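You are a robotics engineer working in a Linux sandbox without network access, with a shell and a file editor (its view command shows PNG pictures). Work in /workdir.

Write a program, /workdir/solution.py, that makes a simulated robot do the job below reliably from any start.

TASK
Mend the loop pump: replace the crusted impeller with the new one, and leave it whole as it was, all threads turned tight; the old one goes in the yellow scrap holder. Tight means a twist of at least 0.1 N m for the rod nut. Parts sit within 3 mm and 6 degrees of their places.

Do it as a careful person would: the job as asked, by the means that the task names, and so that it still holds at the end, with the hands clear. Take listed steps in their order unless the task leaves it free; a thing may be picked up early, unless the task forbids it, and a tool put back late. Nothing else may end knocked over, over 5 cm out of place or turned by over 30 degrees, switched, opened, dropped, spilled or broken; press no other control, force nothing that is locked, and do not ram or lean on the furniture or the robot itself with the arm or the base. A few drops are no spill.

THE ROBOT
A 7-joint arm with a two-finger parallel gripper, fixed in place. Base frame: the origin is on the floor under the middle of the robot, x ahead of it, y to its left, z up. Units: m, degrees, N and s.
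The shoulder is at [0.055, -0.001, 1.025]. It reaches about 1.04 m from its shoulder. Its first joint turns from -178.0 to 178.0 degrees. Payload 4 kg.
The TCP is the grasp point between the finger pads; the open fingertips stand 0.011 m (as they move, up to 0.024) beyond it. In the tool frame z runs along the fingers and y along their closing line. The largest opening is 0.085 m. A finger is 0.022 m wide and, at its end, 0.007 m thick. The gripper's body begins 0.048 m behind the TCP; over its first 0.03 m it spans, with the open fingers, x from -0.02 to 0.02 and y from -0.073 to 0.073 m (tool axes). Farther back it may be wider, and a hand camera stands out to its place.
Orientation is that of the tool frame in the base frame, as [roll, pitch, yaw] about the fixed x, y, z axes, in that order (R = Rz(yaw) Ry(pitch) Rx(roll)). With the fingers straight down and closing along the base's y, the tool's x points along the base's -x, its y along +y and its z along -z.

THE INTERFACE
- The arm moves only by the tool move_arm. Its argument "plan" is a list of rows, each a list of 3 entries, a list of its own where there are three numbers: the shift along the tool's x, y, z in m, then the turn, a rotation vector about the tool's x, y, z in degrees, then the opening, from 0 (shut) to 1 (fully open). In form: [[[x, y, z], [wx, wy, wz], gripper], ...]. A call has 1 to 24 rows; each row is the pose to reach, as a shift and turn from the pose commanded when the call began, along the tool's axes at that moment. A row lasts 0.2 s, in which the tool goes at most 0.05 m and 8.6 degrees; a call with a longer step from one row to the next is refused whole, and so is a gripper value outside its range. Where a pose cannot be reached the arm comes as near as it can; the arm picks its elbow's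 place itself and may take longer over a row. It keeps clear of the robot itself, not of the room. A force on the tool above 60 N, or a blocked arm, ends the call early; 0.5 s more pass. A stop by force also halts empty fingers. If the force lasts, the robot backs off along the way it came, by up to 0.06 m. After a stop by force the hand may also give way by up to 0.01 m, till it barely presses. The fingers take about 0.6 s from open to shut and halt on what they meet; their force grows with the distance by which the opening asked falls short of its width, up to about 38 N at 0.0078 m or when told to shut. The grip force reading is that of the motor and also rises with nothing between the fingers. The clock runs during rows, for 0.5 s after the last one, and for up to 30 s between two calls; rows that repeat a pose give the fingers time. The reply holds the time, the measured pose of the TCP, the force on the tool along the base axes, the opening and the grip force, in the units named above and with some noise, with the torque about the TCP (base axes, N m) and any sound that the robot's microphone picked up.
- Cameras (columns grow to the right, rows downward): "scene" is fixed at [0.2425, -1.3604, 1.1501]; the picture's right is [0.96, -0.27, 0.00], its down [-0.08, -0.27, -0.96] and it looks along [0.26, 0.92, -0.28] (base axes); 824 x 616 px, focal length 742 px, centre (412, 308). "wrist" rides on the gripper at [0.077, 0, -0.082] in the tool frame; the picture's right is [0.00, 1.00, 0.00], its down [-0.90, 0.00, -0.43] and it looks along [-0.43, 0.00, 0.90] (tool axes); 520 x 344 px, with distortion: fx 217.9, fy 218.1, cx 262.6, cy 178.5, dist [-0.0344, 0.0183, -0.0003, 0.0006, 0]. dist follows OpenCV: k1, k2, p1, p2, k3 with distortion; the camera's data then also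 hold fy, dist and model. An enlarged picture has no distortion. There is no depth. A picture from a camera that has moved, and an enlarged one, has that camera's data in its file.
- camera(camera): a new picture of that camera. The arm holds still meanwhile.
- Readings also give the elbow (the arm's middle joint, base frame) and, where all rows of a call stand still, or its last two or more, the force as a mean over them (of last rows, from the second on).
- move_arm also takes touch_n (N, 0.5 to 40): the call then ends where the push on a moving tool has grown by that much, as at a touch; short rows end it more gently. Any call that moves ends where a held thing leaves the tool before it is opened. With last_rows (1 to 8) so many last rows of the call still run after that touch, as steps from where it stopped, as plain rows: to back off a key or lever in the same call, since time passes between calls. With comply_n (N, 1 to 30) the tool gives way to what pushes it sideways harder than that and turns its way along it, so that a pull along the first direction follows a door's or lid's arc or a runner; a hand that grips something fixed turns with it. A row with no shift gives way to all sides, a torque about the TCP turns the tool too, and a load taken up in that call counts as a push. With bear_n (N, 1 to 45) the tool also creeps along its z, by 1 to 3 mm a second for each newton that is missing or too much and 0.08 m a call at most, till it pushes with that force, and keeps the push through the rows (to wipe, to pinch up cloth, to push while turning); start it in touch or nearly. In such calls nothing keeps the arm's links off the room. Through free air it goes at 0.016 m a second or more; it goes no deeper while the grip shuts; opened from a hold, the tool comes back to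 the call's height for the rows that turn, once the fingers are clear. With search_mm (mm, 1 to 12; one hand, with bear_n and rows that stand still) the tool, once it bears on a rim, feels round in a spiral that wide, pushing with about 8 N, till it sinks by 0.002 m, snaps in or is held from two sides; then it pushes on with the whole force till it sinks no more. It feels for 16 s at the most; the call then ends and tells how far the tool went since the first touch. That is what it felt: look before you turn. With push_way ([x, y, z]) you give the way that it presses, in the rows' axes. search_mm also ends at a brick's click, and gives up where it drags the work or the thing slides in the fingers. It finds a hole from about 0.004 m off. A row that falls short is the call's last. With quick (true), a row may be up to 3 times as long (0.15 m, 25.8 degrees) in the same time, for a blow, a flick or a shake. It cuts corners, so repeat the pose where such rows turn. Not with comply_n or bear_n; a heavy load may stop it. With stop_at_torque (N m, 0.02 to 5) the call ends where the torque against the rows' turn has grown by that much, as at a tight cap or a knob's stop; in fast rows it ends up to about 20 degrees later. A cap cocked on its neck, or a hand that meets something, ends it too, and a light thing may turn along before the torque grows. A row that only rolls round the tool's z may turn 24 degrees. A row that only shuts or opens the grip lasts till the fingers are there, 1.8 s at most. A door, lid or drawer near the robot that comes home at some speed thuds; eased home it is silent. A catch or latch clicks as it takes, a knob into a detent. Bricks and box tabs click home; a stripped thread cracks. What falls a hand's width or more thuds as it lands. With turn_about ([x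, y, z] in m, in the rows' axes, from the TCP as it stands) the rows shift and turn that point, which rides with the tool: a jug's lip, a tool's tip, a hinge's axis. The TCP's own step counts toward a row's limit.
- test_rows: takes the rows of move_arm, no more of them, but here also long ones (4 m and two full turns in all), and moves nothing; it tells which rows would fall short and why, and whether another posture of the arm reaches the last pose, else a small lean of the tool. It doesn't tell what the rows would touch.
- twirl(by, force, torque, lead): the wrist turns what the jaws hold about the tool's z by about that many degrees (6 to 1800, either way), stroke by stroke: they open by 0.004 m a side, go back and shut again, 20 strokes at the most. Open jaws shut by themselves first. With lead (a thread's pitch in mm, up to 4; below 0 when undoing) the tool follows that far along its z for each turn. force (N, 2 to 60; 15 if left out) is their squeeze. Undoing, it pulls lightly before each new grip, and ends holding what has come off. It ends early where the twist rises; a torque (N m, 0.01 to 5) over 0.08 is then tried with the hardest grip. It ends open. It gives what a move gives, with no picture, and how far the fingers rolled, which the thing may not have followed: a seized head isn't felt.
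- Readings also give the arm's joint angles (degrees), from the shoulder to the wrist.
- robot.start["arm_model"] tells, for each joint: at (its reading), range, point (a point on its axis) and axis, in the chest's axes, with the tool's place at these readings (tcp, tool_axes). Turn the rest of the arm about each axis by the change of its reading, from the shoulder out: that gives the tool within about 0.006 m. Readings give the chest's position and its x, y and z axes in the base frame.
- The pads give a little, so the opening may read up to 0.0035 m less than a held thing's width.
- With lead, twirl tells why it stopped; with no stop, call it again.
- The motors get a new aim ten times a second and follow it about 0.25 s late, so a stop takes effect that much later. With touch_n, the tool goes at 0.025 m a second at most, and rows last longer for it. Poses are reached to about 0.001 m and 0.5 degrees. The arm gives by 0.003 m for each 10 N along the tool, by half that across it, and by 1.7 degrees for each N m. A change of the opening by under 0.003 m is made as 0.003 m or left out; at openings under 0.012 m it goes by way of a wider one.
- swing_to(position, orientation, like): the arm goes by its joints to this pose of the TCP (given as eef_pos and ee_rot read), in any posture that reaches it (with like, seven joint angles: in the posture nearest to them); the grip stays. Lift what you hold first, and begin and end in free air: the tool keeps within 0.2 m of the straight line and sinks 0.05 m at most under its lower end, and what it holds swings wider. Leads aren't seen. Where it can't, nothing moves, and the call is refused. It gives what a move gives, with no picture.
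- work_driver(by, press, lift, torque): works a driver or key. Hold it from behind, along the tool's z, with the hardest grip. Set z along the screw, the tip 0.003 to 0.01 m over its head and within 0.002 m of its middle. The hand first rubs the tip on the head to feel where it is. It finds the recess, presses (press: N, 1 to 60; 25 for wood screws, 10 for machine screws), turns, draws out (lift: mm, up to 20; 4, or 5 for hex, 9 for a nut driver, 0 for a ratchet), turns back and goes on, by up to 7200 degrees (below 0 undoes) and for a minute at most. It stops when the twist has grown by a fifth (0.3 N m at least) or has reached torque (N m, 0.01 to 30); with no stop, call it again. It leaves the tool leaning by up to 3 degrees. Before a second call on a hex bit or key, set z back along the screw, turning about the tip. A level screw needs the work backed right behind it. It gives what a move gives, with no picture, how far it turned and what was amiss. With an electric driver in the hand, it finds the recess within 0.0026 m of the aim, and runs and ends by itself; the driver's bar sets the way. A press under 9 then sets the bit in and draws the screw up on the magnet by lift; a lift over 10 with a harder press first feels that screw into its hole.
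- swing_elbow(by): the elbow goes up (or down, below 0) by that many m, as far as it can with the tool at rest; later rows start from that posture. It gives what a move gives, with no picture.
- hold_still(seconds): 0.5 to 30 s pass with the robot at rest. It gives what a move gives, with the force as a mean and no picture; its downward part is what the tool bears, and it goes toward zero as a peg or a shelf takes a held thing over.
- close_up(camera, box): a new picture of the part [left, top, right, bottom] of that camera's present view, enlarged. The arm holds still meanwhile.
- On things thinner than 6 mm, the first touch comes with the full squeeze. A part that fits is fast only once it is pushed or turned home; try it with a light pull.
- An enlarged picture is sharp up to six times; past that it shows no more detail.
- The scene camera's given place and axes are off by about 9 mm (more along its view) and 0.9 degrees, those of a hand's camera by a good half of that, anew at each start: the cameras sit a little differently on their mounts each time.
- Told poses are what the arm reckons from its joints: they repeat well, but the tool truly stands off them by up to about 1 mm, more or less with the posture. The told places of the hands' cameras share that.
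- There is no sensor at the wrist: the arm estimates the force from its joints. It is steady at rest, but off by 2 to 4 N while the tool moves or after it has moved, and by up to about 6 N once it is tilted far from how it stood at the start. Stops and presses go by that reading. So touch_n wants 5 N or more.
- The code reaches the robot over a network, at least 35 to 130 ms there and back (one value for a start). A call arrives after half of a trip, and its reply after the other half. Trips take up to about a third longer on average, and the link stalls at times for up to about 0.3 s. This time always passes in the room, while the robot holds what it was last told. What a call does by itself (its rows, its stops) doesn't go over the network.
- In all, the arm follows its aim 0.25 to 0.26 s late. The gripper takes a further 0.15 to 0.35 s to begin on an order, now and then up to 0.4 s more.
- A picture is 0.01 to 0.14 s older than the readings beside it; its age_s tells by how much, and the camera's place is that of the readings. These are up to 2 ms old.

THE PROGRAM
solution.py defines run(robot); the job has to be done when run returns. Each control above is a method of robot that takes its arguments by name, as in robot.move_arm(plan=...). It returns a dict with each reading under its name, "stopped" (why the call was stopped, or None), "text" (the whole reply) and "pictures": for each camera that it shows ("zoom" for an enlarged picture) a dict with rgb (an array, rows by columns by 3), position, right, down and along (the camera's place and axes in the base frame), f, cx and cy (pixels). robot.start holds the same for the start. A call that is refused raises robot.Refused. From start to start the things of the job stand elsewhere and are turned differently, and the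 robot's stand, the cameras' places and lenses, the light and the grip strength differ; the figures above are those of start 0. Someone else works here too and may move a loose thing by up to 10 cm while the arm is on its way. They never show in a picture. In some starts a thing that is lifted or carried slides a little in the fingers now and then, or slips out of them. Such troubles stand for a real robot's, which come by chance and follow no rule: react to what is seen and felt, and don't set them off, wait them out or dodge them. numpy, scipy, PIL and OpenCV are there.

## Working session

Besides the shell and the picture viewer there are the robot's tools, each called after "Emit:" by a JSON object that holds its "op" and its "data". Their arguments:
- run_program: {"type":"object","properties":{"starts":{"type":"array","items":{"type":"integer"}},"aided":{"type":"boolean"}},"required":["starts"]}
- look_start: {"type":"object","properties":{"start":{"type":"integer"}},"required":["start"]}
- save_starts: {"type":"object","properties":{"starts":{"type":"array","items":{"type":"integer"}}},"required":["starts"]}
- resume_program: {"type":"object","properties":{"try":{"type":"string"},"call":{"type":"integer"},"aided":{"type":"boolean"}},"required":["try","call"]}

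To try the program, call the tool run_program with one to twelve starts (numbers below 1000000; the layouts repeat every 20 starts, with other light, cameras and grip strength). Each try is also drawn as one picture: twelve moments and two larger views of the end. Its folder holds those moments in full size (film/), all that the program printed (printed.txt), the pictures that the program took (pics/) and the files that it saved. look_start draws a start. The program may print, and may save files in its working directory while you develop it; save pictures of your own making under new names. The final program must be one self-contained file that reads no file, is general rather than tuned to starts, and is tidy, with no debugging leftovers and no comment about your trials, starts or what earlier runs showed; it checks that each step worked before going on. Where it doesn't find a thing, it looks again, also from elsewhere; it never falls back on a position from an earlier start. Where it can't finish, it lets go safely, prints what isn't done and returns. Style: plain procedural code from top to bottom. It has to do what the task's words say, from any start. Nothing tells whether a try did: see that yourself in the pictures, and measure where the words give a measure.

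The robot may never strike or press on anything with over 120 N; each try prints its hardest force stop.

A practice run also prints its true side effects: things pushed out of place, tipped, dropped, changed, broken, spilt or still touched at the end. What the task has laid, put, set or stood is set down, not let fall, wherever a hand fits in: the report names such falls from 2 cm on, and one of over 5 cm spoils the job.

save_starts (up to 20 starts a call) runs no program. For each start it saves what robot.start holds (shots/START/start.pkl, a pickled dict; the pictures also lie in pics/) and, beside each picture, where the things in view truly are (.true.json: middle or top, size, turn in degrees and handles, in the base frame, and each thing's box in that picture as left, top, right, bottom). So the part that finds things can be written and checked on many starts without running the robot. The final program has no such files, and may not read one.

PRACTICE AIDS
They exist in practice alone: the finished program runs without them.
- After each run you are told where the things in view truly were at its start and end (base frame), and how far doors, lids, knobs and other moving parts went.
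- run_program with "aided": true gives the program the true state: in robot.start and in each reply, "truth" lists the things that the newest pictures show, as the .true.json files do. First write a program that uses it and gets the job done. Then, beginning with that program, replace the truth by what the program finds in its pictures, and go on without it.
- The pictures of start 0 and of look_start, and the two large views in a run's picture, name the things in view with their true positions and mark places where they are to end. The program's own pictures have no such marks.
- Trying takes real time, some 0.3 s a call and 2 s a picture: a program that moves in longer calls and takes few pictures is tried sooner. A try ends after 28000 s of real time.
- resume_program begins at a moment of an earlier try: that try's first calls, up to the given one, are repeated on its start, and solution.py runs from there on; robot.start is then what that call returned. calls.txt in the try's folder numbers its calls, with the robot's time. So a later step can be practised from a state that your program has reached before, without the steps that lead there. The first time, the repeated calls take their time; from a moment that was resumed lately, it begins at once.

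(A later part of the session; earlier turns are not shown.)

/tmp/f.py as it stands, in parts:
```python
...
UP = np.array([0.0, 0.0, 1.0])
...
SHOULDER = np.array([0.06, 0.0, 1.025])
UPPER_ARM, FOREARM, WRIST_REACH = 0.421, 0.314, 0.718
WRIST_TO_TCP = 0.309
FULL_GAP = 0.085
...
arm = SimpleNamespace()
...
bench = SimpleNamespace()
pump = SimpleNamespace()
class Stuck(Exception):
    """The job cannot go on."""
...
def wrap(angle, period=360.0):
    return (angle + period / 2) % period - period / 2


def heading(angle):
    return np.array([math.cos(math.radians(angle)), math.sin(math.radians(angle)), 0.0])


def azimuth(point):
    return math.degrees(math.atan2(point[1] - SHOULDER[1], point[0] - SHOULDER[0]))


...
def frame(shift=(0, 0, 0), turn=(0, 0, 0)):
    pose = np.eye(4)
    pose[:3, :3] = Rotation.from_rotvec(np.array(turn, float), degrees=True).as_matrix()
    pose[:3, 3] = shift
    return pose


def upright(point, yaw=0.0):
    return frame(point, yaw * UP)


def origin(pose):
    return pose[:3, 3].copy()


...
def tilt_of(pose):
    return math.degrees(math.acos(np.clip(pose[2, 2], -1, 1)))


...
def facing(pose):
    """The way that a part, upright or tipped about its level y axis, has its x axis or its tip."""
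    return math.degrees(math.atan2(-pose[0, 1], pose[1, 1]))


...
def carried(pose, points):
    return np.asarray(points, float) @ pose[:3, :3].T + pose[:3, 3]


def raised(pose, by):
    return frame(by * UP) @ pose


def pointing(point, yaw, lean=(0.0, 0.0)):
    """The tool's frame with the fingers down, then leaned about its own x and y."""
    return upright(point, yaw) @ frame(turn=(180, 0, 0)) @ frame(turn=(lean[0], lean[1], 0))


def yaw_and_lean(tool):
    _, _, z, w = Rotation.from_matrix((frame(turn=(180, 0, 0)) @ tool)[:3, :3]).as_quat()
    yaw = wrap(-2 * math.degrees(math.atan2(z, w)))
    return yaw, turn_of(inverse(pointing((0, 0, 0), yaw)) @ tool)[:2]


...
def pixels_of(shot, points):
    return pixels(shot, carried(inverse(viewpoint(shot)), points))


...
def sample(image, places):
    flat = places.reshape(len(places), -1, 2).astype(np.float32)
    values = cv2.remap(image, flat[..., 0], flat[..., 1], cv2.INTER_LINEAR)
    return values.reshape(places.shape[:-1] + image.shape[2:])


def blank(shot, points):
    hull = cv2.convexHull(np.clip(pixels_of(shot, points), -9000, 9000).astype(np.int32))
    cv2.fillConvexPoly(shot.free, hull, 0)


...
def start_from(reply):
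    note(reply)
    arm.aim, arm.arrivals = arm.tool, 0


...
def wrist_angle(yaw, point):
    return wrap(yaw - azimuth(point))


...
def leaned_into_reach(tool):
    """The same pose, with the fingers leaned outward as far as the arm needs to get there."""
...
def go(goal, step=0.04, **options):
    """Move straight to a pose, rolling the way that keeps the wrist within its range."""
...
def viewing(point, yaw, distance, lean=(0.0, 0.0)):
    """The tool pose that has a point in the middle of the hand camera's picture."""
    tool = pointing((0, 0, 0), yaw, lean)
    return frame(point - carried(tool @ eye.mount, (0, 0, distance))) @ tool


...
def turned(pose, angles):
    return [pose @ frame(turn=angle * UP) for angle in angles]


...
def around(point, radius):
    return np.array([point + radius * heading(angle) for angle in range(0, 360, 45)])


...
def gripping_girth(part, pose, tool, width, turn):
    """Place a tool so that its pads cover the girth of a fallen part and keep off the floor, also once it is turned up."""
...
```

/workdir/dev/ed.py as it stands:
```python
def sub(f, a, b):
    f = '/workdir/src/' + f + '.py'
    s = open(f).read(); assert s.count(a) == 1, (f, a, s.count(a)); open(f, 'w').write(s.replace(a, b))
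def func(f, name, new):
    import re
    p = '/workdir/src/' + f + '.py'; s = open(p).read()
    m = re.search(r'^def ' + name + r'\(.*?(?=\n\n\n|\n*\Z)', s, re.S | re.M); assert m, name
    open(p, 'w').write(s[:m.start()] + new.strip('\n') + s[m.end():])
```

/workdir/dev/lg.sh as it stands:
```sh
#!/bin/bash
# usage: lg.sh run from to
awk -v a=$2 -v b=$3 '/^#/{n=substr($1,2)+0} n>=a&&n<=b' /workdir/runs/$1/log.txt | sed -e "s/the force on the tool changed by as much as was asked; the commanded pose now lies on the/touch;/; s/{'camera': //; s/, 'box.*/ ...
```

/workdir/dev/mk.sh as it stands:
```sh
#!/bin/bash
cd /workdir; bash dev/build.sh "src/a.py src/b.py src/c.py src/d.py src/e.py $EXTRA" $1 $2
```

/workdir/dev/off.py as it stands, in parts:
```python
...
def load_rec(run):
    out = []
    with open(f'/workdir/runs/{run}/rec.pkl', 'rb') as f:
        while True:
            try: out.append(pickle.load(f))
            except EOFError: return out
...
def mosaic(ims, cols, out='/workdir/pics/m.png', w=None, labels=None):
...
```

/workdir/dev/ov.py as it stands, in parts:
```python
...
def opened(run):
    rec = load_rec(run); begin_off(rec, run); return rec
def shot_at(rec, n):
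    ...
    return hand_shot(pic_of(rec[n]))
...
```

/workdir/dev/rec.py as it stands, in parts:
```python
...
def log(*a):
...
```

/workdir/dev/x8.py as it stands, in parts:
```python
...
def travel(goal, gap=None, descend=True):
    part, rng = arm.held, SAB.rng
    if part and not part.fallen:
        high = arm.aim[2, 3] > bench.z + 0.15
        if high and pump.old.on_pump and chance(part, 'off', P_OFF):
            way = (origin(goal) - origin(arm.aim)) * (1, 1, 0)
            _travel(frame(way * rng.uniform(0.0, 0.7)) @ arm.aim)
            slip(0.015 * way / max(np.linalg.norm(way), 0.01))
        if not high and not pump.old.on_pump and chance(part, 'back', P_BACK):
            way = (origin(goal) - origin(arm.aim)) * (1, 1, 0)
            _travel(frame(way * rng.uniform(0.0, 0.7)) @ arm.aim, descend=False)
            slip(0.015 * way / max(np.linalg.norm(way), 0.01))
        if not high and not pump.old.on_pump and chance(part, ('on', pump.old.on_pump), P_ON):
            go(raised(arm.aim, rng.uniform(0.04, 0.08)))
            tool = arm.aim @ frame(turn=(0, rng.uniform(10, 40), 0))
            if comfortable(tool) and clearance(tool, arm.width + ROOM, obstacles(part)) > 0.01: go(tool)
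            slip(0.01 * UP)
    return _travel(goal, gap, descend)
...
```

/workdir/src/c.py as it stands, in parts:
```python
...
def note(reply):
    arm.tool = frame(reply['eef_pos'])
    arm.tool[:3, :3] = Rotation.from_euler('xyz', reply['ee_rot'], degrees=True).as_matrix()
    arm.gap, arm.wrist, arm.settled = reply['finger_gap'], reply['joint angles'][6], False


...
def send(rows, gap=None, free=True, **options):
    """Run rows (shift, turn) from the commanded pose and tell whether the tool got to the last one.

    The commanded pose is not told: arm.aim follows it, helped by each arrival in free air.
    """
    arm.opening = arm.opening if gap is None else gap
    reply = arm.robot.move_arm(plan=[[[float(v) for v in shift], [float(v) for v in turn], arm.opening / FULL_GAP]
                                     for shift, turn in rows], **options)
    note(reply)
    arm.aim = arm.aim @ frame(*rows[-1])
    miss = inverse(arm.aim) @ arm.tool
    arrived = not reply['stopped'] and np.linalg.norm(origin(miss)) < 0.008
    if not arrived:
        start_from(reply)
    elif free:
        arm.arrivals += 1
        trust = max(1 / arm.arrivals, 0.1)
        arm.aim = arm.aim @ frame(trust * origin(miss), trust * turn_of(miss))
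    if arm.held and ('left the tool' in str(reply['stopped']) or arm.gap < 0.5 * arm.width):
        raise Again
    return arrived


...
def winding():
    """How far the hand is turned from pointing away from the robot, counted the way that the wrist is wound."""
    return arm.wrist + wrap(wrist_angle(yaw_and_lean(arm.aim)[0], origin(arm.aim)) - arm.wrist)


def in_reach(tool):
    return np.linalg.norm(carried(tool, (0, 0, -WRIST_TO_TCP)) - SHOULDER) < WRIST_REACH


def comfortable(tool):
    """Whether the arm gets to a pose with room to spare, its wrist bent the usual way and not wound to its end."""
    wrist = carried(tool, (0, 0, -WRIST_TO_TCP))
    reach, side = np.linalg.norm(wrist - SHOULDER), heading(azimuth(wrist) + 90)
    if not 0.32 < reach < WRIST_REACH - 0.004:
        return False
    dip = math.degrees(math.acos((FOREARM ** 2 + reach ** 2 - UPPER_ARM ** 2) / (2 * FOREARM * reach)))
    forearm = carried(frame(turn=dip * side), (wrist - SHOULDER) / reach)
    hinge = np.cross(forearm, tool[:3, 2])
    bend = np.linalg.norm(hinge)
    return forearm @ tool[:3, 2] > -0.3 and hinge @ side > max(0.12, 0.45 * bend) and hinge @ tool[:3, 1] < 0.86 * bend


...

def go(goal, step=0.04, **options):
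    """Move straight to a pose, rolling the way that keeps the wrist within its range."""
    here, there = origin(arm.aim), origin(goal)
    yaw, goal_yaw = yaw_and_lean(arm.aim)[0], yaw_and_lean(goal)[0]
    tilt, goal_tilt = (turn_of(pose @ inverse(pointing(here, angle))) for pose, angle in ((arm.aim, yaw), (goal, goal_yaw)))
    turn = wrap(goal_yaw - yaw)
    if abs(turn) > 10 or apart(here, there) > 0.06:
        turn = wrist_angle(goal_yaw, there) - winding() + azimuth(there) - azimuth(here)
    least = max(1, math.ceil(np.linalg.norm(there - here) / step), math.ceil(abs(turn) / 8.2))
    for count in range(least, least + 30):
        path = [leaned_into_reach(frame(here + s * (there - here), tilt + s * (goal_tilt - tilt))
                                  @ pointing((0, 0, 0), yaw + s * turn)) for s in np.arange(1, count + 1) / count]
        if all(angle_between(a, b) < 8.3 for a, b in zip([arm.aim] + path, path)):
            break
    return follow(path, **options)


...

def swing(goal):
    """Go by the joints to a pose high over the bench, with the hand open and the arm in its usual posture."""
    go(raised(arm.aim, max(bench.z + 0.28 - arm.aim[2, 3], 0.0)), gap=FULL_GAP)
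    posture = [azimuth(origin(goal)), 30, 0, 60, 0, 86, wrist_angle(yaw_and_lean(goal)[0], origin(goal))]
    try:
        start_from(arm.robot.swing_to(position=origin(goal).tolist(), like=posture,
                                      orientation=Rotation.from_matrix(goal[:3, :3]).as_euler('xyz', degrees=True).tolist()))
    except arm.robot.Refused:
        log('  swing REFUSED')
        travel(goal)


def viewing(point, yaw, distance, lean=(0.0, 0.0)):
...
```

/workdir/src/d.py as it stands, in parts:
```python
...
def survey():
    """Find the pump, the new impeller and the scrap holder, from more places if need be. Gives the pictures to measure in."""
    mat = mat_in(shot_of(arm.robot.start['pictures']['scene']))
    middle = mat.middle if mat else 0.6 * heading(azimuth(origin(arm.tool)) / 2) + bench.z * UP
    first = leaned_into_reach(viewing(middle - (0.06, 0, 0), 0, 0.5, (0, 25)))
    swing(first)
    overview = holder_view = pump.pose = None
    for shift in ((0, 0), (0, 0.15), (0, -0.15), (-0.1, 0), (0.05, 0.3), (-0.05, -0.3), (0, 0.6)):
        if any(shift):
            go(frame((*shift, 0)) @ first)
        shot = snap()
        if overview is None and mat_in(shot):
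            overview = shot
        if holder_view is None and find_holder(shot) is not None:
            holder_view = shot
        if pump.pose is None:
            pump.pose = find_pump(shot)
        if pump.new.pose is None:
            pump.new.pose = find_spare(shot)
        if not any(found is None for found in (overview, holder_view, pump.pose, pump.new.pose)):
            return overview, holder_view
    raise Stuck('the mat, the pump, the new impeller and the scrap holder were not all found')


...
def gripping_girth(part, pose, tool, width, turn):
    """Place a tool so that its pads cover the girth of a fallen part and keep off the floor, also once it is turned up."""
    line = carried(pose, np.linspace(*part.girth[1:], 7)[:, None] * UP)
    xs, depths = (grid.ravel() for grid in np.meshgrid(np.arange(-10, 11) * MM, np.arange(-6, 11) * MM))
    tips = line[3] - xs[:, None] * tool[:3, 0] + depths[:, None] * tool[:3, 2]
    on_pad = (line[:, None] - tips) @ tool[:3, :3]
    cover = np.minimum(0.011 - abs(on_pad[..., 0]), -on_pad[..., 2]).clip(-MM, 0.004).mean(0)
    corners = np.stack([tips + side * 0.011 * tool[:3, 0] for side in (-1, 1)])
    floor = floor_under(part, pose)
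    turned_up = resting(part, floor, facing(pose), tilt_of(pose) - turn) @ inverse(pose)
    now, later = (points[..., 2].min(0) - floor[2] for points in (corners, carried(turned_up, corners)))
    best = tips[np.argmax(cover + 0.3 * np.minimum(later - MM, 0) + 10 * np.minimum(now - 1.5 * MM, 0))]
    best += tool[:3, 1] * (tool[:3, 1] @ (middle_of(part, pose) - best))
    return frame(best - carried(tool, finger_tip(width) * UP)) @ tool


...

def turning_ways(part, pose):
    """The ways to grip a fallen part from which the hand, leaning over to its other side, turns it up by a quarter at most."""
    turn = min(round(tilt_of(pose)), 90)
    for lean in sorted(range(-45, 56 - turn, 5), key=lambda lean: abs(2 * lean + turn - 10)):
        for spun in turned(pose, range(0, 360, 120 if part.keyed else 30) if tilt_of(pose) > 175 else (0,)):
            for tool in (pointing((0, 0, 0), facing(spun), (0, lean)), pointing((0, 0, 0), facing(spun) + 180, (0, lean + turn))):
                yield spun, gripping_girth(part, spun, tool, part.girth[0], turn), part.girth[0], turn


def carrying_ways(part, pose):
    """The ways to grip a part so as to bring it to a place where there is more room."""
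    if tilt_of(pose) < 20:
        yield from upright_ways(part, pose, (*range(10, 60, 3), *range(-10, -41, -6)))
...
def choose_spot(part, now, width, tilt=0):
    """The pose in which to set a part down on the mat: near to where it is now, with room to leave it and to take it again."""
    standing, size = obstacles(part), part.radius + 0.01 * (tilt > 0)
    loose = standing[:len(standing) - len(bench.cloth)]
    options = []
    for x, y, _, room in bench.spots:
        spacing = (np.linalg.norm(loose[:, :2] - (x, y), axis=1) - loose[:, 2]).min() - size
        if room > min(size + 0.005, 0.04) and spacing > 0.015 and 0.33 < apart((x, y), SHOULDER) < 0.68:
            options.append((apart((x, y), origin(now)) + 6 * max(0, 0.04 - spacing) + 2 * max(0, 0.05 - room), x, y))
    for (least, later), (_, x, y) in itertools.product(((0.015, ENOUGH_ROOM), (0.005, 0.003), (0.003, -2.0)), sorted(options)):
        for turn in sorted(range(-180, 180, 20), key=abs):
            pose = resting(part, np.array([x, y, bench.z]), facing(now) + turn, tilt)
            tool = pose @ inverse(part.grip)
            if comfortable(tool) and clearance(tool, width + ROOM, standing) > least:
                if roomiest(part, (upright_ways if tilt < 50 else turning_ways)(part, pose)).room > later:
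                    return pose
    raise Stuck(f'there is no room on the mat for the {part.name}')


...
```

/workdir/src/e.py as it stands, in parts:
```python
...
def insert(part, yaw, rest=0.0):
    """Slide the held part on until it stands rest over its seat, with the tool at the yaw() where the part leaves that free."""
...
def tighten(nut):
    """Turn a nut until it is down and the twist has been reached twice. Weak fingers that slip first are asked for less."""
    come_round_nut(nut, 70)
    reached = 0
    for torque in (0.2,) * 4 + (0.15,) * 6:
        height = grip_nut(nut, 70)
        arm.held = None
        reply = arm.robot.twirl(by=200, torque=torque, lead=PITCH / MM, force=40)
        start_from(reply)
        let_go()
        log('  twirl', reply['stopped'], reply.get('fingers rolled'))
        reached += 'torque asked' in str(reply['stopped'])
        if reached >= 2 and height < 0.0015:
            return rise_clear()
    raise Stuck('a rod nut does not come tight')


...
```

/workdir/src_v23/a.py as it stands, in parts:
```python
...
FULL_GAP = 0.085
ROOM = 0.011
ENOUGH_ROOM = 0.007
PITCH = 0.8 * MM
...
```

```bash
cd /workdir && cat > dev/p.py <<'EOF'
from ed import *
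func('c', 'in_reach', '''
def posture_for(tool):
    """With the elbow up: how far the wrist is from the shoulder, the forearm's direction and the elbow's axis."""
    wrist = carried(tool, (0, 0, -WRIST_TO_TCP))
    reach, side = np.linalg.norm(wrist - SHOULDER), heading(azimuth(wrist) + 90)
    dip = math.degrees(math.acos(np.clip((FOREARM ** 2 + reach ** 2 - UPPER_ARM ** 2) / (2 * FOREARM * reach), -1, 1)))
    return reach, carried(frame(turn=dip * side), (wrist - SHOULDER) / reach), side


def in_reach(tool):
    reach, forearm, _ = posture_for(tool)
    return reach < WRIST_REACH and forearm @ tool[:3, 2] > -0.35
''')
func('c', 'comfortable', '''
def comfortable(tool):
    """Whether the arm gets to a pose with room to spare, its wrist bent the usual way and not wound to its end."""
    reach, forearm, side = posture_for(tool)
    hinge = np.cross(forearm, tool[:3, 2])
    bend = np.linalg.norm(hinge)
    return (0.32 < reach < WRIST_REACH - 0.004 and forearm @ tool[:3, 2] > -0.3
            and hinge @ side > max(0.12, 0.45 * bend) and hinge @ tool[:3, 1] < 0.86 * bend)
''')
sub('c', '''    arm.gap, arm.wrist, arm.settled = reply['finger_gap'], reply['joint angles'][6], False
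''', '''    arm.gap, arm.joints, arm.stopped, arm.settled = reply['finger_gap'], reply['joint angles'], reply.get('stopped'), False
''')
sub('c', "    arm.opening = arm.opening if gap is None else gap\n", "    arm.opening = arm.opening if gap is None else min(gap, FULL_GAP)\n")
sub('c', "arrived = not reply['stopped'] and", "arrived = not arm.stopped and")
sub('c', "str(reply['stopped']) or arm.gap", "str(arm.stopped) or arm.gap")
sub('e', "        reached += 'torque asked' in str(reply['stopped'])\n", "        reached += 'torque asked' in str(reply['stopped'])\n")
sub('c', "    return arm.wrist + wrap(wrist_angle(yaw_and_lean(arm.aim)[0], origin(arm.aim)) - arm.wrist)", "    return arm.joints[6] + wrap(wrist_angle(yaw_and_lean(arm.aim)[0], origin(arm.aim)) - arm.joints[6])")
func('c', 'travel', '''
def cross_over(goal, gap, descend):
    hanging = 0.035 if arm.held is None else max(0.03, np.linalg.norm(origin(arm.held.grip))) + 0.012 + 0.02 * arm.held.fallen
    clear = bench.z + 0.175 + hanging
    legs = [(raised(goal, max(0.0, clear - goal[2, 3])), gap)]
    if arm.aim[2, 3] < clear - 0.004:
        legs.insert(0, (raised(arm.aim, clear - arm.aim[2, 3]), None))
    if descend and goal[2, 3] < clear:
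        legs.append((goal, gap))
    return all(go(pose, CARRY if arm.held else STRIDE, gap=opening) for pose, opening in legs)


def travel(goal, gap=None, descend=True):
    """Move to a pose over the top of everything on the bench, or only to the place over it.

    An arm that has wound itself far, or to the end of a joint, goes by way of its home posture.
    """
    if (arm.held or abs(arm.joints[2]) < 90) and cross_over(goal, gap, descend):
        return
    if not arm.stopped:
        log('  VIA HOME', arm.joints)
        swing(arm.home)
        if cross_over(goal, gap, descend):
            return
    raise Stuck('the arm was held up on its way')
''')
func('c', 'swing', '''
def swing(goal):
    """Go by the joints to a pose high over the bench, in the arm's usual posture. An empty hand opens."""
    go(raised(arm.aim, max(bench.z + 0.3 - arm.aim[2, 3], 0.0)), gap=None if arm.held else FULL_GAP)
    posture = [azimuth(origin(goal)), 30, 0, 60, 0, 86, wrist_angle(yaw_and_lean(goal)[0], origin(goal))]
    try:
        start_from(arm.robot.swing_to(position=origin(goal).tolist(), like=posture,
                                      orientation=Rotation.from_matrix(goal[:3, :3]).as_euler('xyz', degrees=True).tolist()))
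    except arm.robot.Refused:
        log('  swing REFUSED')
        go(goal)
''')
sub('c', "def go(goal, step=0.04, **options):", "def go(goal, step=STRIDE, **options):")
sub('a', "ROOM = 0.011\n", "STRIDE, CARRY = 0.04, 0.04\nROOM = 0.011\n")
sub('d', '''    first = leaned_into_reach(viewing(middle - (0.06, 0, 0), 0, 0.5, (0, 25)))
    swing(first)
''', '''    arm.home = leaned_into_reach(viewing(middle - (0.06, 0, 0), 0, 0.5, (0, 25)))
    swing(arm.home)
''')
sub('d', "go(frame((*shift, 0)) @ first)", "go(frame((*shift, 0)) @ arm.home)")
# top: overturn, grip away from lugs
sub('d', "    turn = min(round(tilt_of(pose)), 90)\n", "    turn = min(round(tilt_of(pose)), 100 if part.keyed else 90)\n")
sub('d', '''"""The ways to grip a fallen part from which the hand, leaning over to its other side, turns it up by a quarter at most."""''',
 '''"""The ways to grip a fallen part from which the hand, leaning over to its other side, turns it up by a quarter at most.

    The flat top cannot stand on its edge and is turned a little further, so that it settles the right way up.
    """''')
sub('d', "    line = carried(pose, np.linspace(*part.girth[1:], 7)[:, None] * UP)\n", "    line = carried(pose, np.linspace(*part.girth[1:], 7)[:, None] * UP + (0.004 * part.keyed, 0, 0))\n")
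sub('d', "np.argmax(cover + 0.3 * np.minimum", "np.argmax(cover - 0.01 * abs(xs) + 0.3 * np.minimum")
EOF
cd dev && python3 p.py && cd .. && grep -n "arm.wrist" src/*.py; for r in 18 12 19 17 13; do grep -n 'DROPPED' runs/024_start$r/log.txt | tail -1; done; bash dev/lg.sh 024_start18 476 506 120 | grep '^#' | cut -c1-60 | tr '\n' ';'
```

```text
644:  DROPPED reservoir top [ 0.404 -0.369  0.965]
543:  DROPPED pump cover [ 0.304 -0.465  0.961]
1059:  DROPPED rod nut [ 0.39  -0.411  0.881]
413:  DROPPED reservoir tube [ 0.359 -0.35   0.99 ]
193:  DROPPED rod nut [ 0.392 -0.515  0.948]
#476 t808.6 0.3906 -0.5198 0.966 | 180.0 0.1 -57.1 F 1.7 -0.;#477 t809.9 0.3991 -0.428 0.9657 | 180.0 -0.1 -57.1 F 0.6 0.;#478 t811.3 0.4039 -0.3686 0.9653 | 180.0 -0.1 -57.1 F 1.2 0;#479 t812.0 0.4044 -0.3684 0.9653 | 180.0 0.0 -57.1 F 1.5 0.;#480 t812.8 0.4045 -0.3685 0.9761 | 180.0 -0.1 -57.1 F 0.9 0;#481 t814.0 0.4052 -0.3642 0.9639 | 180.0 0.0 -58.5 F 0.2 0.;#482 hold_ t815.1 0.4051 -0.3642 0.9638 | 180.0 0.0 -58.5 F ;#483 close_up 'wrist';#484 t816.6 0.4051 -0.3643 0.944 | 180.0 0.1 -57.4 F 0.7 2.2;#485 t818.1 0.405 -0.3638 0.9232 | 179.9 0.1 -57.4 F 0.9 0.7;#486 t819.5 0.405 -0.3639 0.9235 | 180.0 0.1 -57.4 F 0.8 0.5;#487 t820.8 0.405 -0.3639 0.9235 | 180.0 0.1 -57.4 F 0.9 0.6;#488 t821.9 0.4052 -0.3643 0.9492 | 180.0 0.0 -57.4 F 1.5 0.;#489 t823.4 0.4049 -0.364 1.0189 | 179.9 0.1 -57.5 F -0.1 0.;#490 swing t825.8 0.4487 -0.409 1.0741 | -179.9 -22.8 -46.8 ;#491 hold_ t826.9 0.4486 -0.4092 1.0738 | -179.9 -22.8 -46.8;#492 close_up 'wrist';#493 t827.7 0.4486 -0.4092 1.0739 | -179.9 -22.8 -46.8 F -1.;#494 swing t830.4 0.4599 -0.1939 1.0745 | -179.8 -23.0 -26.1;#495 hold_ t831.4 0.4604 -0.1941 1.0744 | -179.8 -23.0 -26.2;#496 close_up 'wrist';#497 t832.2 0.4603 -0.1941 1.0744 | -179.8 -23.0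 -26.2 F -0.;#498 swing t835.7 0.2328 -0.4099 1.0739 | -179.9 -23.1 -67.2;#499 hold_ t836.7 0.2331 -0.4098 1.0739 | -179.9 -23.1 -67.2;#500 close_up 'wrist';#501 t840.3 0.2675 -0.4732 1.0122 | -180.0 -0.1 -178.0 F 0.8;#502 hold_ t841.3 0.2675 -0.4731 1.0124 | -179.9 -0.1 -178.0;#503 close_up 'wrist';#504 t846.0 0.427 -0.4655 1.0121 | -180.0 0.3 -13.9 F -0.8 1;#505 t846.9 0.4418 -0.4645 1.0132 | -179.7 0.0 2.2 F 0.9 1.1;#506 hold_ t847.9 0.4417 -0.4644 1.0132 | -179.7 0.0 2.0 F 0;
```

```bash
cd /workdir && cat > dev/p.py <<'EOF'
from ed import *
func('c', 'travel', '''
def travel(goal, gap=None, descend=True):
    """Move to a pose over the top of everything on the bench, or only to the place over it.

    An arm that has wound itself far, or comes to the end of a joint, goes by way of its home posture.
    """
    for by_home in (not arm.held and abs(arm.joints[2]) > 90, True):
        if by_home:
            log('  VIA HOME', arm.joints)
            swing(arm.home)
        if cross_over(goal, gap, descend):
            return
        if arm.stopped:
            break
    raise Stuck('the arm was held up on its way')
''')
EOF
cd dev && python3 p.py && cd .. && cat > dev/multi.sh <<'EOF'
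#!/bin/bash
# usage: EXTRA=... multi.sh try:call try:call ...   (calls must be moves)
cd /workdir; bash dev/mk.sh > /dev/null
python3 - "$@" <<'PY'
import sys; sys.path.insert(0, '/workdir/dev')
from off import *
table = {}
for a in sys.argv[1:]:
    run, n = a.split(':'); r = load_rec(run)[int(n)]
    table[(r[2]['clock'])] = (f'/workdir/runs/{run}/rec.pkl', int(n)); print(a, r[0], r[2]['clock'])
open('/workdir/solution.py', 'a').write(f'''
_run2 = run
def run(robot):
    global REPLAY
    table = {table!r}
    REPLAY = table[min(table, key=lambda c: abs(c - robot.start['clock']))]
    _run2(robot)
''')
PY
python3 -m py_compile solution.py; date
EOF
EXTRA=dev/x8.py bash dev/multi.sh 024_start18:499 024_start12:460 024_start19:822 024_start17:$(grep '^#3[01][0-9] hold' runs/024_start17/log.txt | tail -1 | cut -d' ' -f1 | tr -d '#')
```

```text
024_start18:499 hold_still 836.7
024_start12:460 hold_still 808.0
024_start19:822 hold_still 1503.3
024_start17:318 hold_still 594.2
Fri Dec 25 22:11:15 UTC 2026
```

Emit:
{"op": "resume_program", "data": {"try": "024_start18", "call": 499, "aided": true}}

```text
start 18: the program ran to its end; ended at 1370 s after 240 calls; force stops 0; side effects: none; picture: runs/025_start18/film.png
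truly, at the start (base frame, m): loop pump middle [0.403, -0.365, 0.823], turned -88.0 degrees; new impeller middle [0.553, -0.688, 0.754], turned -100.0 degrees; pump cover middle [0.405, -0.364, 0.811], turned -88.0 degrees; reservoir tube middle [0.405, -0.364, 0.856], turned -88.0 degrees; reservoir top middle [0.415, -0.364, 0.897], turned -88.0 degrees; rod nut middle [0.445, -0.363, 0.907], turned -88.0 degrees; rod nut middle [0.384, -0.331, 0.907], turned -88.0 degrees; rod nut middle [0.387, -0.4, 0.907], turned -88.0 degrees; yellow scrap holder top [0.685, -0.13, 0.744], turned -90.0 degrees
truly, at the end (base frame, m): loop pump middle [0.402, -0.365, 0.823], turned -88.0 degrees; pump cover middle [0.406, -0.364, 0.811], turned -103.0 degrees; reservoir tube middle [0.406, -0.364, 0.856], turned -88.0 degrees; reservoir top middle [0.39, -0.573, 0.752], turned 68.0 degrees; rod nut middle [0.481, -0.259, 0.748], turned -60.0 degrees; rod nut middle [0.401, -0.24, 0.748], turned -146.0 degrees; rod nut middle [0.341, -0.26, 0.748], turned 13.0 degrees; crusted impeller middle [0.682, -0.133, 0.754], turned -90.0 degrees; yellow scrap holder top [0.685, -0.13, 0.744], turned -90.0 degrees; blue spares tray middle [0.567, -0.709, 0.746], turned -100.0 degrees; fan nut middle [0.412, -0.92, 0.752], turned 90.0 degrees; fan nut middle [0.454, -0.92, 0.752], turned 90.0 degrees; fan nut middle [0.496, -0.92, 0.752], turned 90.0 degrees; leaflet middle [0.794, -0.48, 0.873], turned -105.0 degrees
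Stopped: the reservoir top cannot be stood up. Not done: fit the reservoir top; run down the rod nut; run down the rod nut; run down the rod nut; tighten the rod nut; tighten the rod nut; tighten the rod nut; look the pump over in its place
```

Emit:
{"op": "resume_program", "data": {"try": "024_start12", "call": 460, "aided": true}}

```text
start 12: the program ran to its end; ended at 808 s after 0 calls; force stops 0; side effects: none; picture: runs/026_start12/film.png
truly, at the start (base frame, m): loop pump middle [0.314, -0.456, 0.823], turned -112.0 degrees; new impeller middle [0.376, -0.742, 0.754], turned -89.0 degrees; pump cover middle [0.316, -0.457, 0.811], turned -112.0 degrees; reservoir tube middle [0.316, -0.457, 0.856], turned -112.0 degrees; reservoir top middle [0.325, -0.461, 0.897], turned -112.0 degrees; rod nut middle [0.353, -0.472, 0.907], turned -112.0 degrees; rod nut middle [0.311, -0.418, 0.907], turned -112.0 degrees; rod nut middle [0.285, -0.482, 0.907], turned -112.0 degrees; yellow scrap holder top [0.585, -0.23, 0.744], turned -90.0 degrees; drip towel middle [0.37, -0.177, 0.76], its own corners [[0.311, -0.149, 0.741], [0.344, -0.263, 0.741], [0.413, -0.271, 0.741], [0.466, -0.062, 0.742]], 29% lying open
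truly, at the end (base frame, m): loop pump middle [0.314, -0.456, 0.823], turned -112.0 degrees; new impeller middle [0.317, -0.457, 0.805], turned -151.0 degrees; pump cover middle [0.42, -0.35, 0.756], turned -31.0 degrees; reservoir tube middle [0.44, -0.49, 0.775], turned -91.0 degrees; reservoir top middle [0.279, -0.604, 0.752], turned -112.0 degrees; rod nut middle [0.48, -0.42, 0.748], turned -54.0 degrees; rod nut middle [0.31, -0.33, 0.748], turned -95.0 degrees; rod nut middle [0.24, -0.36, 0.748], turned 82.0 degrees; crusted impeller middle [0.584, -0.232, 0.754], turned -89.0 degrees; yellow scrap holder top [0.585, -0.23, 0.744], turned -90.0 degrees; drip towel middle [0.37, -0.177, 0.76], its own corners [[0.311, -0.149, 0.741], [0.344, -0.263, 0.741], [0.413, -0.271, 0.741], [0.466, -0.062, 0.742]], 29% lying open; leaflet middle [0.702, -0.516, 0.873], turned -106.0 degrees
```

Emit:
{"op": "resume_program", "data": {"try": "024_start17", "call": 318, "aided": true}}

```text
start 17: the program ran to its end; ended at 2448 s after 926 calls; force stops 0; side effects: none; picture: runs/027_start17/film.png
truly, at the start (base frame, m): loop pump middle [0.368, -0.515, 0.823], turned -40.0 degrees; new impeller middle [0.464, -0.701, 0.754], turned -116.0 degrees; pump cover middle [0.369, -0.513, 0.811], turned -40.0 degrees; reservoir tube middle [0.369, -0.513, 0.856], turned -40.0 degrees; reservoir top middle [0.376, -0.505, 0.897], turned -40.0 degrees; rod nut middle [0.395, -0.482, 0.907], turned -40.0 degrees; rod nut middle [0.33, -0.506, 0.907], turned -40.0 degrees; rod nut middle [0.383, -0.55, 0.907], turned -40.0 degrees; yellow scrap holder top [0.635, -0.18, 0.744], turned -90.0 degrees
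truly, at the end (base frame, m): loop pump middle [0.368, -0.515, 0.823], turned -40.0 degrees; pump cover middle [0.37, -0.513, 0.811], turned 132.0 degrees; reservoir tube middle [0.37, -0.513, 0.856], turned 113.0 degrees; reservoir top middle [0.377, -0.506, 0.898], turned -40.0 degrees; rod nut middle [0.309, -0.41, 0.748], turned 56.0 degrees; rod nut middle [0.404, -0.189, 0.75], turned -175.0 degrees; rod nut middle [0.383, -0.551, 0.907], turned 116.0 degrees; crusted impeller middle [0.633, -0.185, 0.754], turned -88.0 degrees; blue spares tray middle [0.472, -0.725, 0.746], turned -116.0 degrees; leaflet middle [0.741, -0.492, 0.873], turned -102.0 degrees; drip towel middle [0.425, -0.126, 0.758], its own corners [[0.364, -0.098, 0.741], [0.406, -0.211, 0.741], [0.463, -0.221, 0.741], [0.519, -0.01, 0.742]], 30% lying open
Stopped: eight tries at it came to nothing. Not done: run down the rod nut; run down the rod nut; tighten the rod nut; tighten the rod nut; tighten the rod nut; look the pump over in its place
```

Emit:
{"op": "resume_program", "data": {"try": "024_start19", "call": 822, "aided": true}}

```text
start 19: the program ran to its end; ended at 1503 s after 0 calls; force stops 0; side effects: none; picture: runs/028_start19/film.png
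truly, at the start (base frame, m): loop pump middle [0.527, -0.498, 0.823], turned -77.0 degrees; new impeller middle [0.452, -0.697, 0.754], turned -64.0 degrees; pump cover middle [0.53, -0.498, 0.811], turned -77.0 degrees; reservoir tube middle [0.53, -0.498, 0.856], turned -77.0 degrees; reservoir top middle [0.539, -0.495, 0.897], turned -77.0 degrees; rod nut middle [0.569, -0.489, 0.907], turned -77.0 degrees; rod nut middle [0.502, -0.468, 0.907], turned -77.0 degrees; rod nut middle [0.518, -0.536, 0.907], turned -77.0 degrees; yellow scrap holder top [0.585, -0.18, 0.744], turned -90.0 degrees; drip towel middle [0.37, -0.127, 0.76], its own corners [[0.311, -0.099, 0.741], [0.344, -0.213, 0.741], [0.413, -0.221, 0.741], [0.466, -0.012, 0.742]], 29% lying open
truly, at the end (base frame, m): loop pump middle [0.504, -0.473, 0.823], turned -78.0 degrees; pump cover middle [0.507, -0.472, 0.811], turned -77.0 degrees; reservoir tube middle [0.507, -0.472, 0.856], turned -20.0 degrees; reservoir top middle [0.516, -0.471, 0.897], turned -77.0 degrees; rod nut middle [0.273, -0.415, 0.748], turned -76.0 degrees; rod nut middle [0.479, -0.443, 0.907], turned -44.0 degrees; rod nut middle [0.494, -0.511, 0.907], turned -53.0 degrees; crusted impeller middle [0.584, -0.183, 0.754], turned -83.0 degrees; yellow scrap holder top [0.585, -0.18, 0.744], turned -90.0 degrees; drip towel middle [0.37, -0.127, 0.76], its own corners [[0.311, -0.099, 0.741], [0.344, -0.213, 0.741], [0.413, -0.221, 0.741], [0.466, -0.012, 0.742]], 29% lying open; blue spares tray middle [0.476, -0.705, 0.746], turned -64.0 degrees
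```

```bash
cd /workdir && tail -1 runs/026_start12/log.txt >/dev/null; for r in 026_start12 028_start19; do grep -h 'replay differs' runs/$r/log.txt | tail -1; done; python3 dev/dr.py 027 | cut -c1-520; bash dev/lg.sh 025_start18 499 800 190 | grep 'part \|down\|T reservoir top\|met\|AGAIN' | sed 's/array(//; s/  */ /g' | cut -c1-125
```

```text
RuntimeError: replay differs at 439: move_arm / swing_to
RuntimeError: replay differs at 535: move_arm / swing_to
== 027_start17
  #298 rese-tube T(z28,t90) s0.56 [90-0 l-20 r8 0.71] [90-90 l-35 r17 0.62] [0-0 l0 r16 0.65] .
  #460 pump-cove ON T(z16,t180) s0.21 s0.89 [180-0 l0 r-7 0.79] [180-90 l-40 r22 0.85] [90-90 l-40 r24 0.81] [0-0 l-0 r18 0.86] OK
  #626 rese-top T(z12,t0) s0.78 [0-0 l-0 r46 0.78] OK
  #678 rod-nut T(z9,t90) s0.61 [90-90 l-40 r10 0.72] [0-0 l0 r8 0.61] OK
 s0.88
  #828 rod-nut ON T(z10,t1) s0.25 s0.18 s0.21 s0.15 s0.21 ON AGAIN#898 s0.28 s0.17 s0.17 s0.2 s0.14 s0.17 ON AGAIN#965 s0.2 s0.22 s0.32 s0.17 s0.18 ON AGAIN#1024 s0.2 s0.09 s0.24 s0.23 s0.22 s0.11 s0.15 s0.16 ON AGAIN#1107 s0.26 s0.19 s0.14 s0.16 ON AGAIN#1159 s0.29 s0.24 s0.19 s0.13 s0.19 s0.22 s0.15 s0.16 ON AGAIN#1241 GAVE UP Stuck: Traceback (most recent call last): <run_path>.Stuck: eight tries at it came to nothing end #1244
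 part reservoir top 180 turn 0 way -153 [0. 0.] 10.4 0.058 ([ 368.29, -471.51, 764.39]), -153.0, 180.0) 0.75
 down True 180 -0.0 way -153 [0. 0.]
 T reservoir top [0.379, -0.536, 0.752] yaw 57.0 tilt 180 [0.74, 0.765]
 part reservoir top 180 turn 100 way 27 [ 0. -45.] 10.3 0.058 ([ 370.85, -530.53, 764.39]), -152.0, 180.0) 0.55
 down True 80 -2.9 way -152 [ 0. 55.]
 T reservoir top [0.292, -0.517, 0.752] yaw -165.0 tilt 180 [0.74, 0.765]
 part reservoir top 180 turn 0 way -15 [ 0. -30.] 10.6 0.058 ([ 294.3 , -526.24, 764.39]), -15.1, 180.0) 0.59
 down True 180 -0.0 way -135 [ -0. -30.]
 T reservoir top [0.381, -0.553, 0.752] yaw 75.0 tilt 180 [0.74, 0.765]
 part reservoir top 180 turn 100 way -135 [ 0. 55.] 10.9 0.058 ([ 370.61, -550.31, 764.39]), -134.9, 180.0) 0.7
 down True 80 -8.8 way 25 [ 0. -45.]
 T reservoir top [0.313, -0.554, 0.752] yaw -107.0 tilt 180 [0.74, 0.765]
 part reservoir top 180 turn 0 way -137 [-0. 0.] 19.2 0.058 ([ 321.31, -557.08, 764.39]), 43.2, 180.0) 0.77
 down True 180 0.3 way -97 [-0. -0.]
 T reservoir top [0.362, -0.564, 0.752] yaw -67.0 tilt 180 [0.74, 0.765]
 part reservoir top 180 turn 100 way 24 [ -0. -45.] 10.3 0.058 ([ 370.07, -559.92, 764.39]), -155.9, 180.0) 0.54
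 down True 80 -3.6 way -136 [-0. 55.]
 T reservoir top [0.373, -0.606, 0.752] yaw 128.0 tilt 180 [0.74, 0.765]
 part reservoir top 180 turn 0 way -141 [0. 0.] 40.4 0.058 ([ 364.29, -612.08, 764.39]), 38.7, 180.0) 0.76
 down True 180 -0.1 way 159 [0. 0.]
```

```bash
cd /workdir && cat > dev/p.py <<'EOF'
from ed import *
func('d', 'turning_ways', '''
def turning_ways(part, pose):
    """The ways to grip a fallen part from which the hand, leaning over to its other side, turns it up by a quarter at most.

    The flat top cannot stand on its edge: it is turned the other way, onto two lugs and a little further, and settles upright.
    """
    turn = -100 if part.keyed else min(round(tilt_of(pose)), 90)
    for lean in sorted(range(-45 - min(turn, 0), 56 - max(turn, 0), 5), key=lambda lean: abs(2 * lean + turn - 10)):
        for spun in turned(pose, range(0, 360, 120 if part.keyed else 30) if tilt_of(pose) > 175 else (0,)):
            for tool in (pointing((0, 0, 0), facing(spun), (0, lean)), pointing((0, 0, 0), facing(spun) + 180, (0, lean + turn))):
                yield spun, gripping_girth(part, spun, tool, part.girth[0], turn), part.girth[0], turn
''')
sub('d', "(upright_ways if tilt < 50 else turning_ways)(part, pose)", "(turning_ways if 50 <= tilt <= 180 else upright_ways)(part, pose)")
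EOF
cd dev && python3 p.py && cd .. && EXTRA=dev/x8.py bash dev/multi.sh 024_start18:499; bash dev/lg.sh 027_start17 826 900 170 | grep 'DROPPED\|seek\|T rod\|T drip\|close_up' | sed 's/array(//; s/  */ /g' | cut -c1-100 | head -24; grep -m8 -n close_up runs/027_start17/log.txt | head -0; grep -B12 -m1 'STEP bring' runs/027_start17/log.txt | grep close_up | cut -c1-14
```

```text
024_start18:499 hold_still 836.7
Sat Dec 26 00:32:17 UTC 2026
 DROPPED rod nut [ 0.323 -0.517 0.956]
#834 close_up 'wrist'
 T rod nut [0.404, -0.189, 0.75] yaw -175.0 tilt 1 [0.741, 0.758]
#838 close_up 'wrist'
#844 close_up 'wrist'
#848 close_up 'wrist'
#852 close_up 'wrist'
#855 close_up 'wrist'
#859 close_up 'wrist'
 seek [ 0.462 -0.699 0.74 ] ([ 446.92, -675.94, 745.52]), 56.9, 57.0) 0.25
#863 close_up 'wrist'
#868 close_up 'wrist'
 seek [ 0.387 -0.12 0.74 ] ([384.53, -96.42, 745.52]), 9.2, 57.0) 0.18
#872 close_up 'wrist'
#876 close_up 'wrist'
 seek [ 0.26 -0.445 0.74 ] ([ 286.32, -460.74, 750.13]), 87.5, 90.0) 0.21
#879 close_up 'wrist'
#883 close_up 'wrist'
 seek [ 0.372 -0.161 0.74 ] ([ 351.66, -155.17, 740.13]), 49.4, 0.0) 0.15
#886 close_up 'wrist'
#890 close_up 'wrist'
 seek [ 0.332 -0.507 0.74 ] ([ 338.01, -495.85, 750.13]), -175.9, 90.0) 0.21
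#894 close_up 'wrist'
#898 close_up 'wrist'
#36 close_up {
#40 close_up {
#44 close_up {
```

Emit:
{"op": "resume_program", "data": {"try": "024_start18", "call": 499, "aided": true}}

```text
start 18: the program ran to its end; ended at 1790 s after 463 calls; force stops 0; side effects: none; picture: runs/029_start18/film.png
truly, at the start (base frame, m): loop pump middle [0.403, -0.365, 0.823], turned -88.0 degrees; new impeller middle [0.553, -0.688, 0.754], turned -100.0 degrees; pump cover middle [0.405, -0.364, 0.811], turned -88.0 degrees; reservoir tube middle [0.405, -0.364, 0.856], turned -88.0 degrees; reservoir top middle [0.415, -0.364, 0.897], turned -88.0 degrees; rod nut middle [0.445, -0.363, 0.907], turned -88.0 degrees; rod nut middle [0.384, -0.331, 0.907], turned -88.0 degrees; rod nut middle [0.387, -0.4, 0.907], turned -88.0 degrees; yellow scrap holder top [0.685, -0.13, 0.744], turned -90.0 degrees
truly, at the end (base frame, m): loop pump middle [0.402, -0.364, 0.823], turned -88.0 degrees; pump cover middle [0.406, -0.364, 0.811], turned -103.0 degrees; reservoir tube middle [0.406, -0.364, 0.856], turned -88.0 degrees; reservoir top middle [0.415, -0.364, 0.897], turned -88.0 degrees; rod nut middle [0.445, -0.363, 0.907], turned -92.0 degrees; rod nut middle [0.384, -0.33, 0.907], turned -130.0 degrees; rod nut middle [0.386, -0.399, 0.907], turned -101.0 degrees; crusted impeller middle [0.682, -0.133, 0.754], turned -90.0 degrees; yellow scrap holder top [0.685, -0.13, 0.744], turned -90.0 degrees; drip towel middle [0.47, -0.077, 0.76], its own corners [[0.411, -0.049, 0.741], [0.444, -0.163, 0.741], [0.513, -0.171, 0.741], [0.566, 0.038, 0.742]], 29% lying open
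The new impeller is in, the pump is whole and tight, and the old impeller is in the scrap holder.
```

```bash
cd /workdir && tail -1 runs/027_start17/log.txt; tail -1 runs/029_start18/log.txt; python3 dev/off.py 027_start17 3 430 36 40 44 844 848 852
```

```text
cpu 245.092229849
cpu 91.693034791
```

View /workdir/pics/m.png

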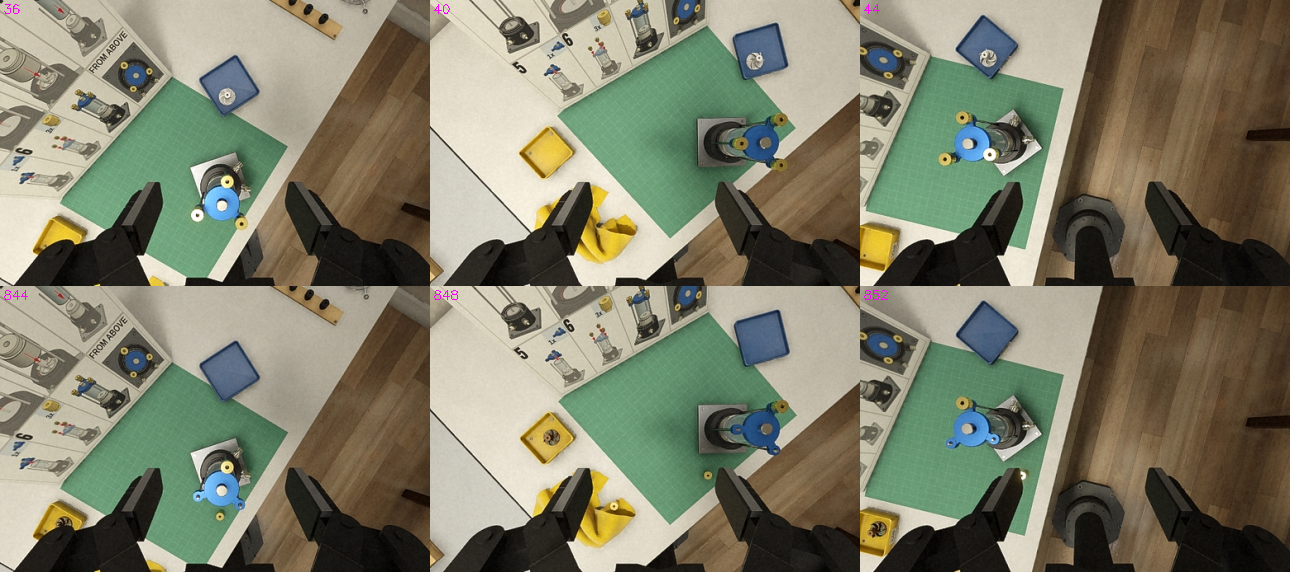

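```bash
cd /workdir && cat > dev/t31.py <<'EOF'
from ov import *
import glob
ims = []
for d in sorted(glob.glob('/workdir/runs/020*'))[:12]:
    run = d.split('/')[-1]; rec = opened(run)
    ns = [n for n in range(20, 80) if rec[n][0] == 'close_up' and rec[n-2][0] == 'swing_to'][:3]
    grid = np.stack(np.meshgrid(np.arange(0.2, 0.75, 0.004), np.arange(-0.95, 0.0, 0.004), [0.75], indexing='ij'), -1)[:, :, 0]
    cover = 0
    for n in ns:
        s = shot_at(rec, n); blank(s, np.concatenate([around(carried(pump.pose, z * UP), 0.048) for z in (0.03, 0.176)]))
        cover = cover + sample(s.free, pixels_of(s, grid)).astype(int)
    ims.append(np.uint8(np.where(cover > 0, 100 + cover * 50, 0))[::-1, ::-1])
    print(run[4:], round((cover == 0).mean(), 2), end='; ')
mosaic(ims, 4, w=238)
EOF
cd dev && python3 t31.py
```

```text
start0 0.12; start22 0.15; start23 0.13; start3 0.13; start30 0.12; start31 0.17; start32 0.14; start33 0.1; start34 0.09; start35 0.16; start36 0.09; start7 0.21; 
```

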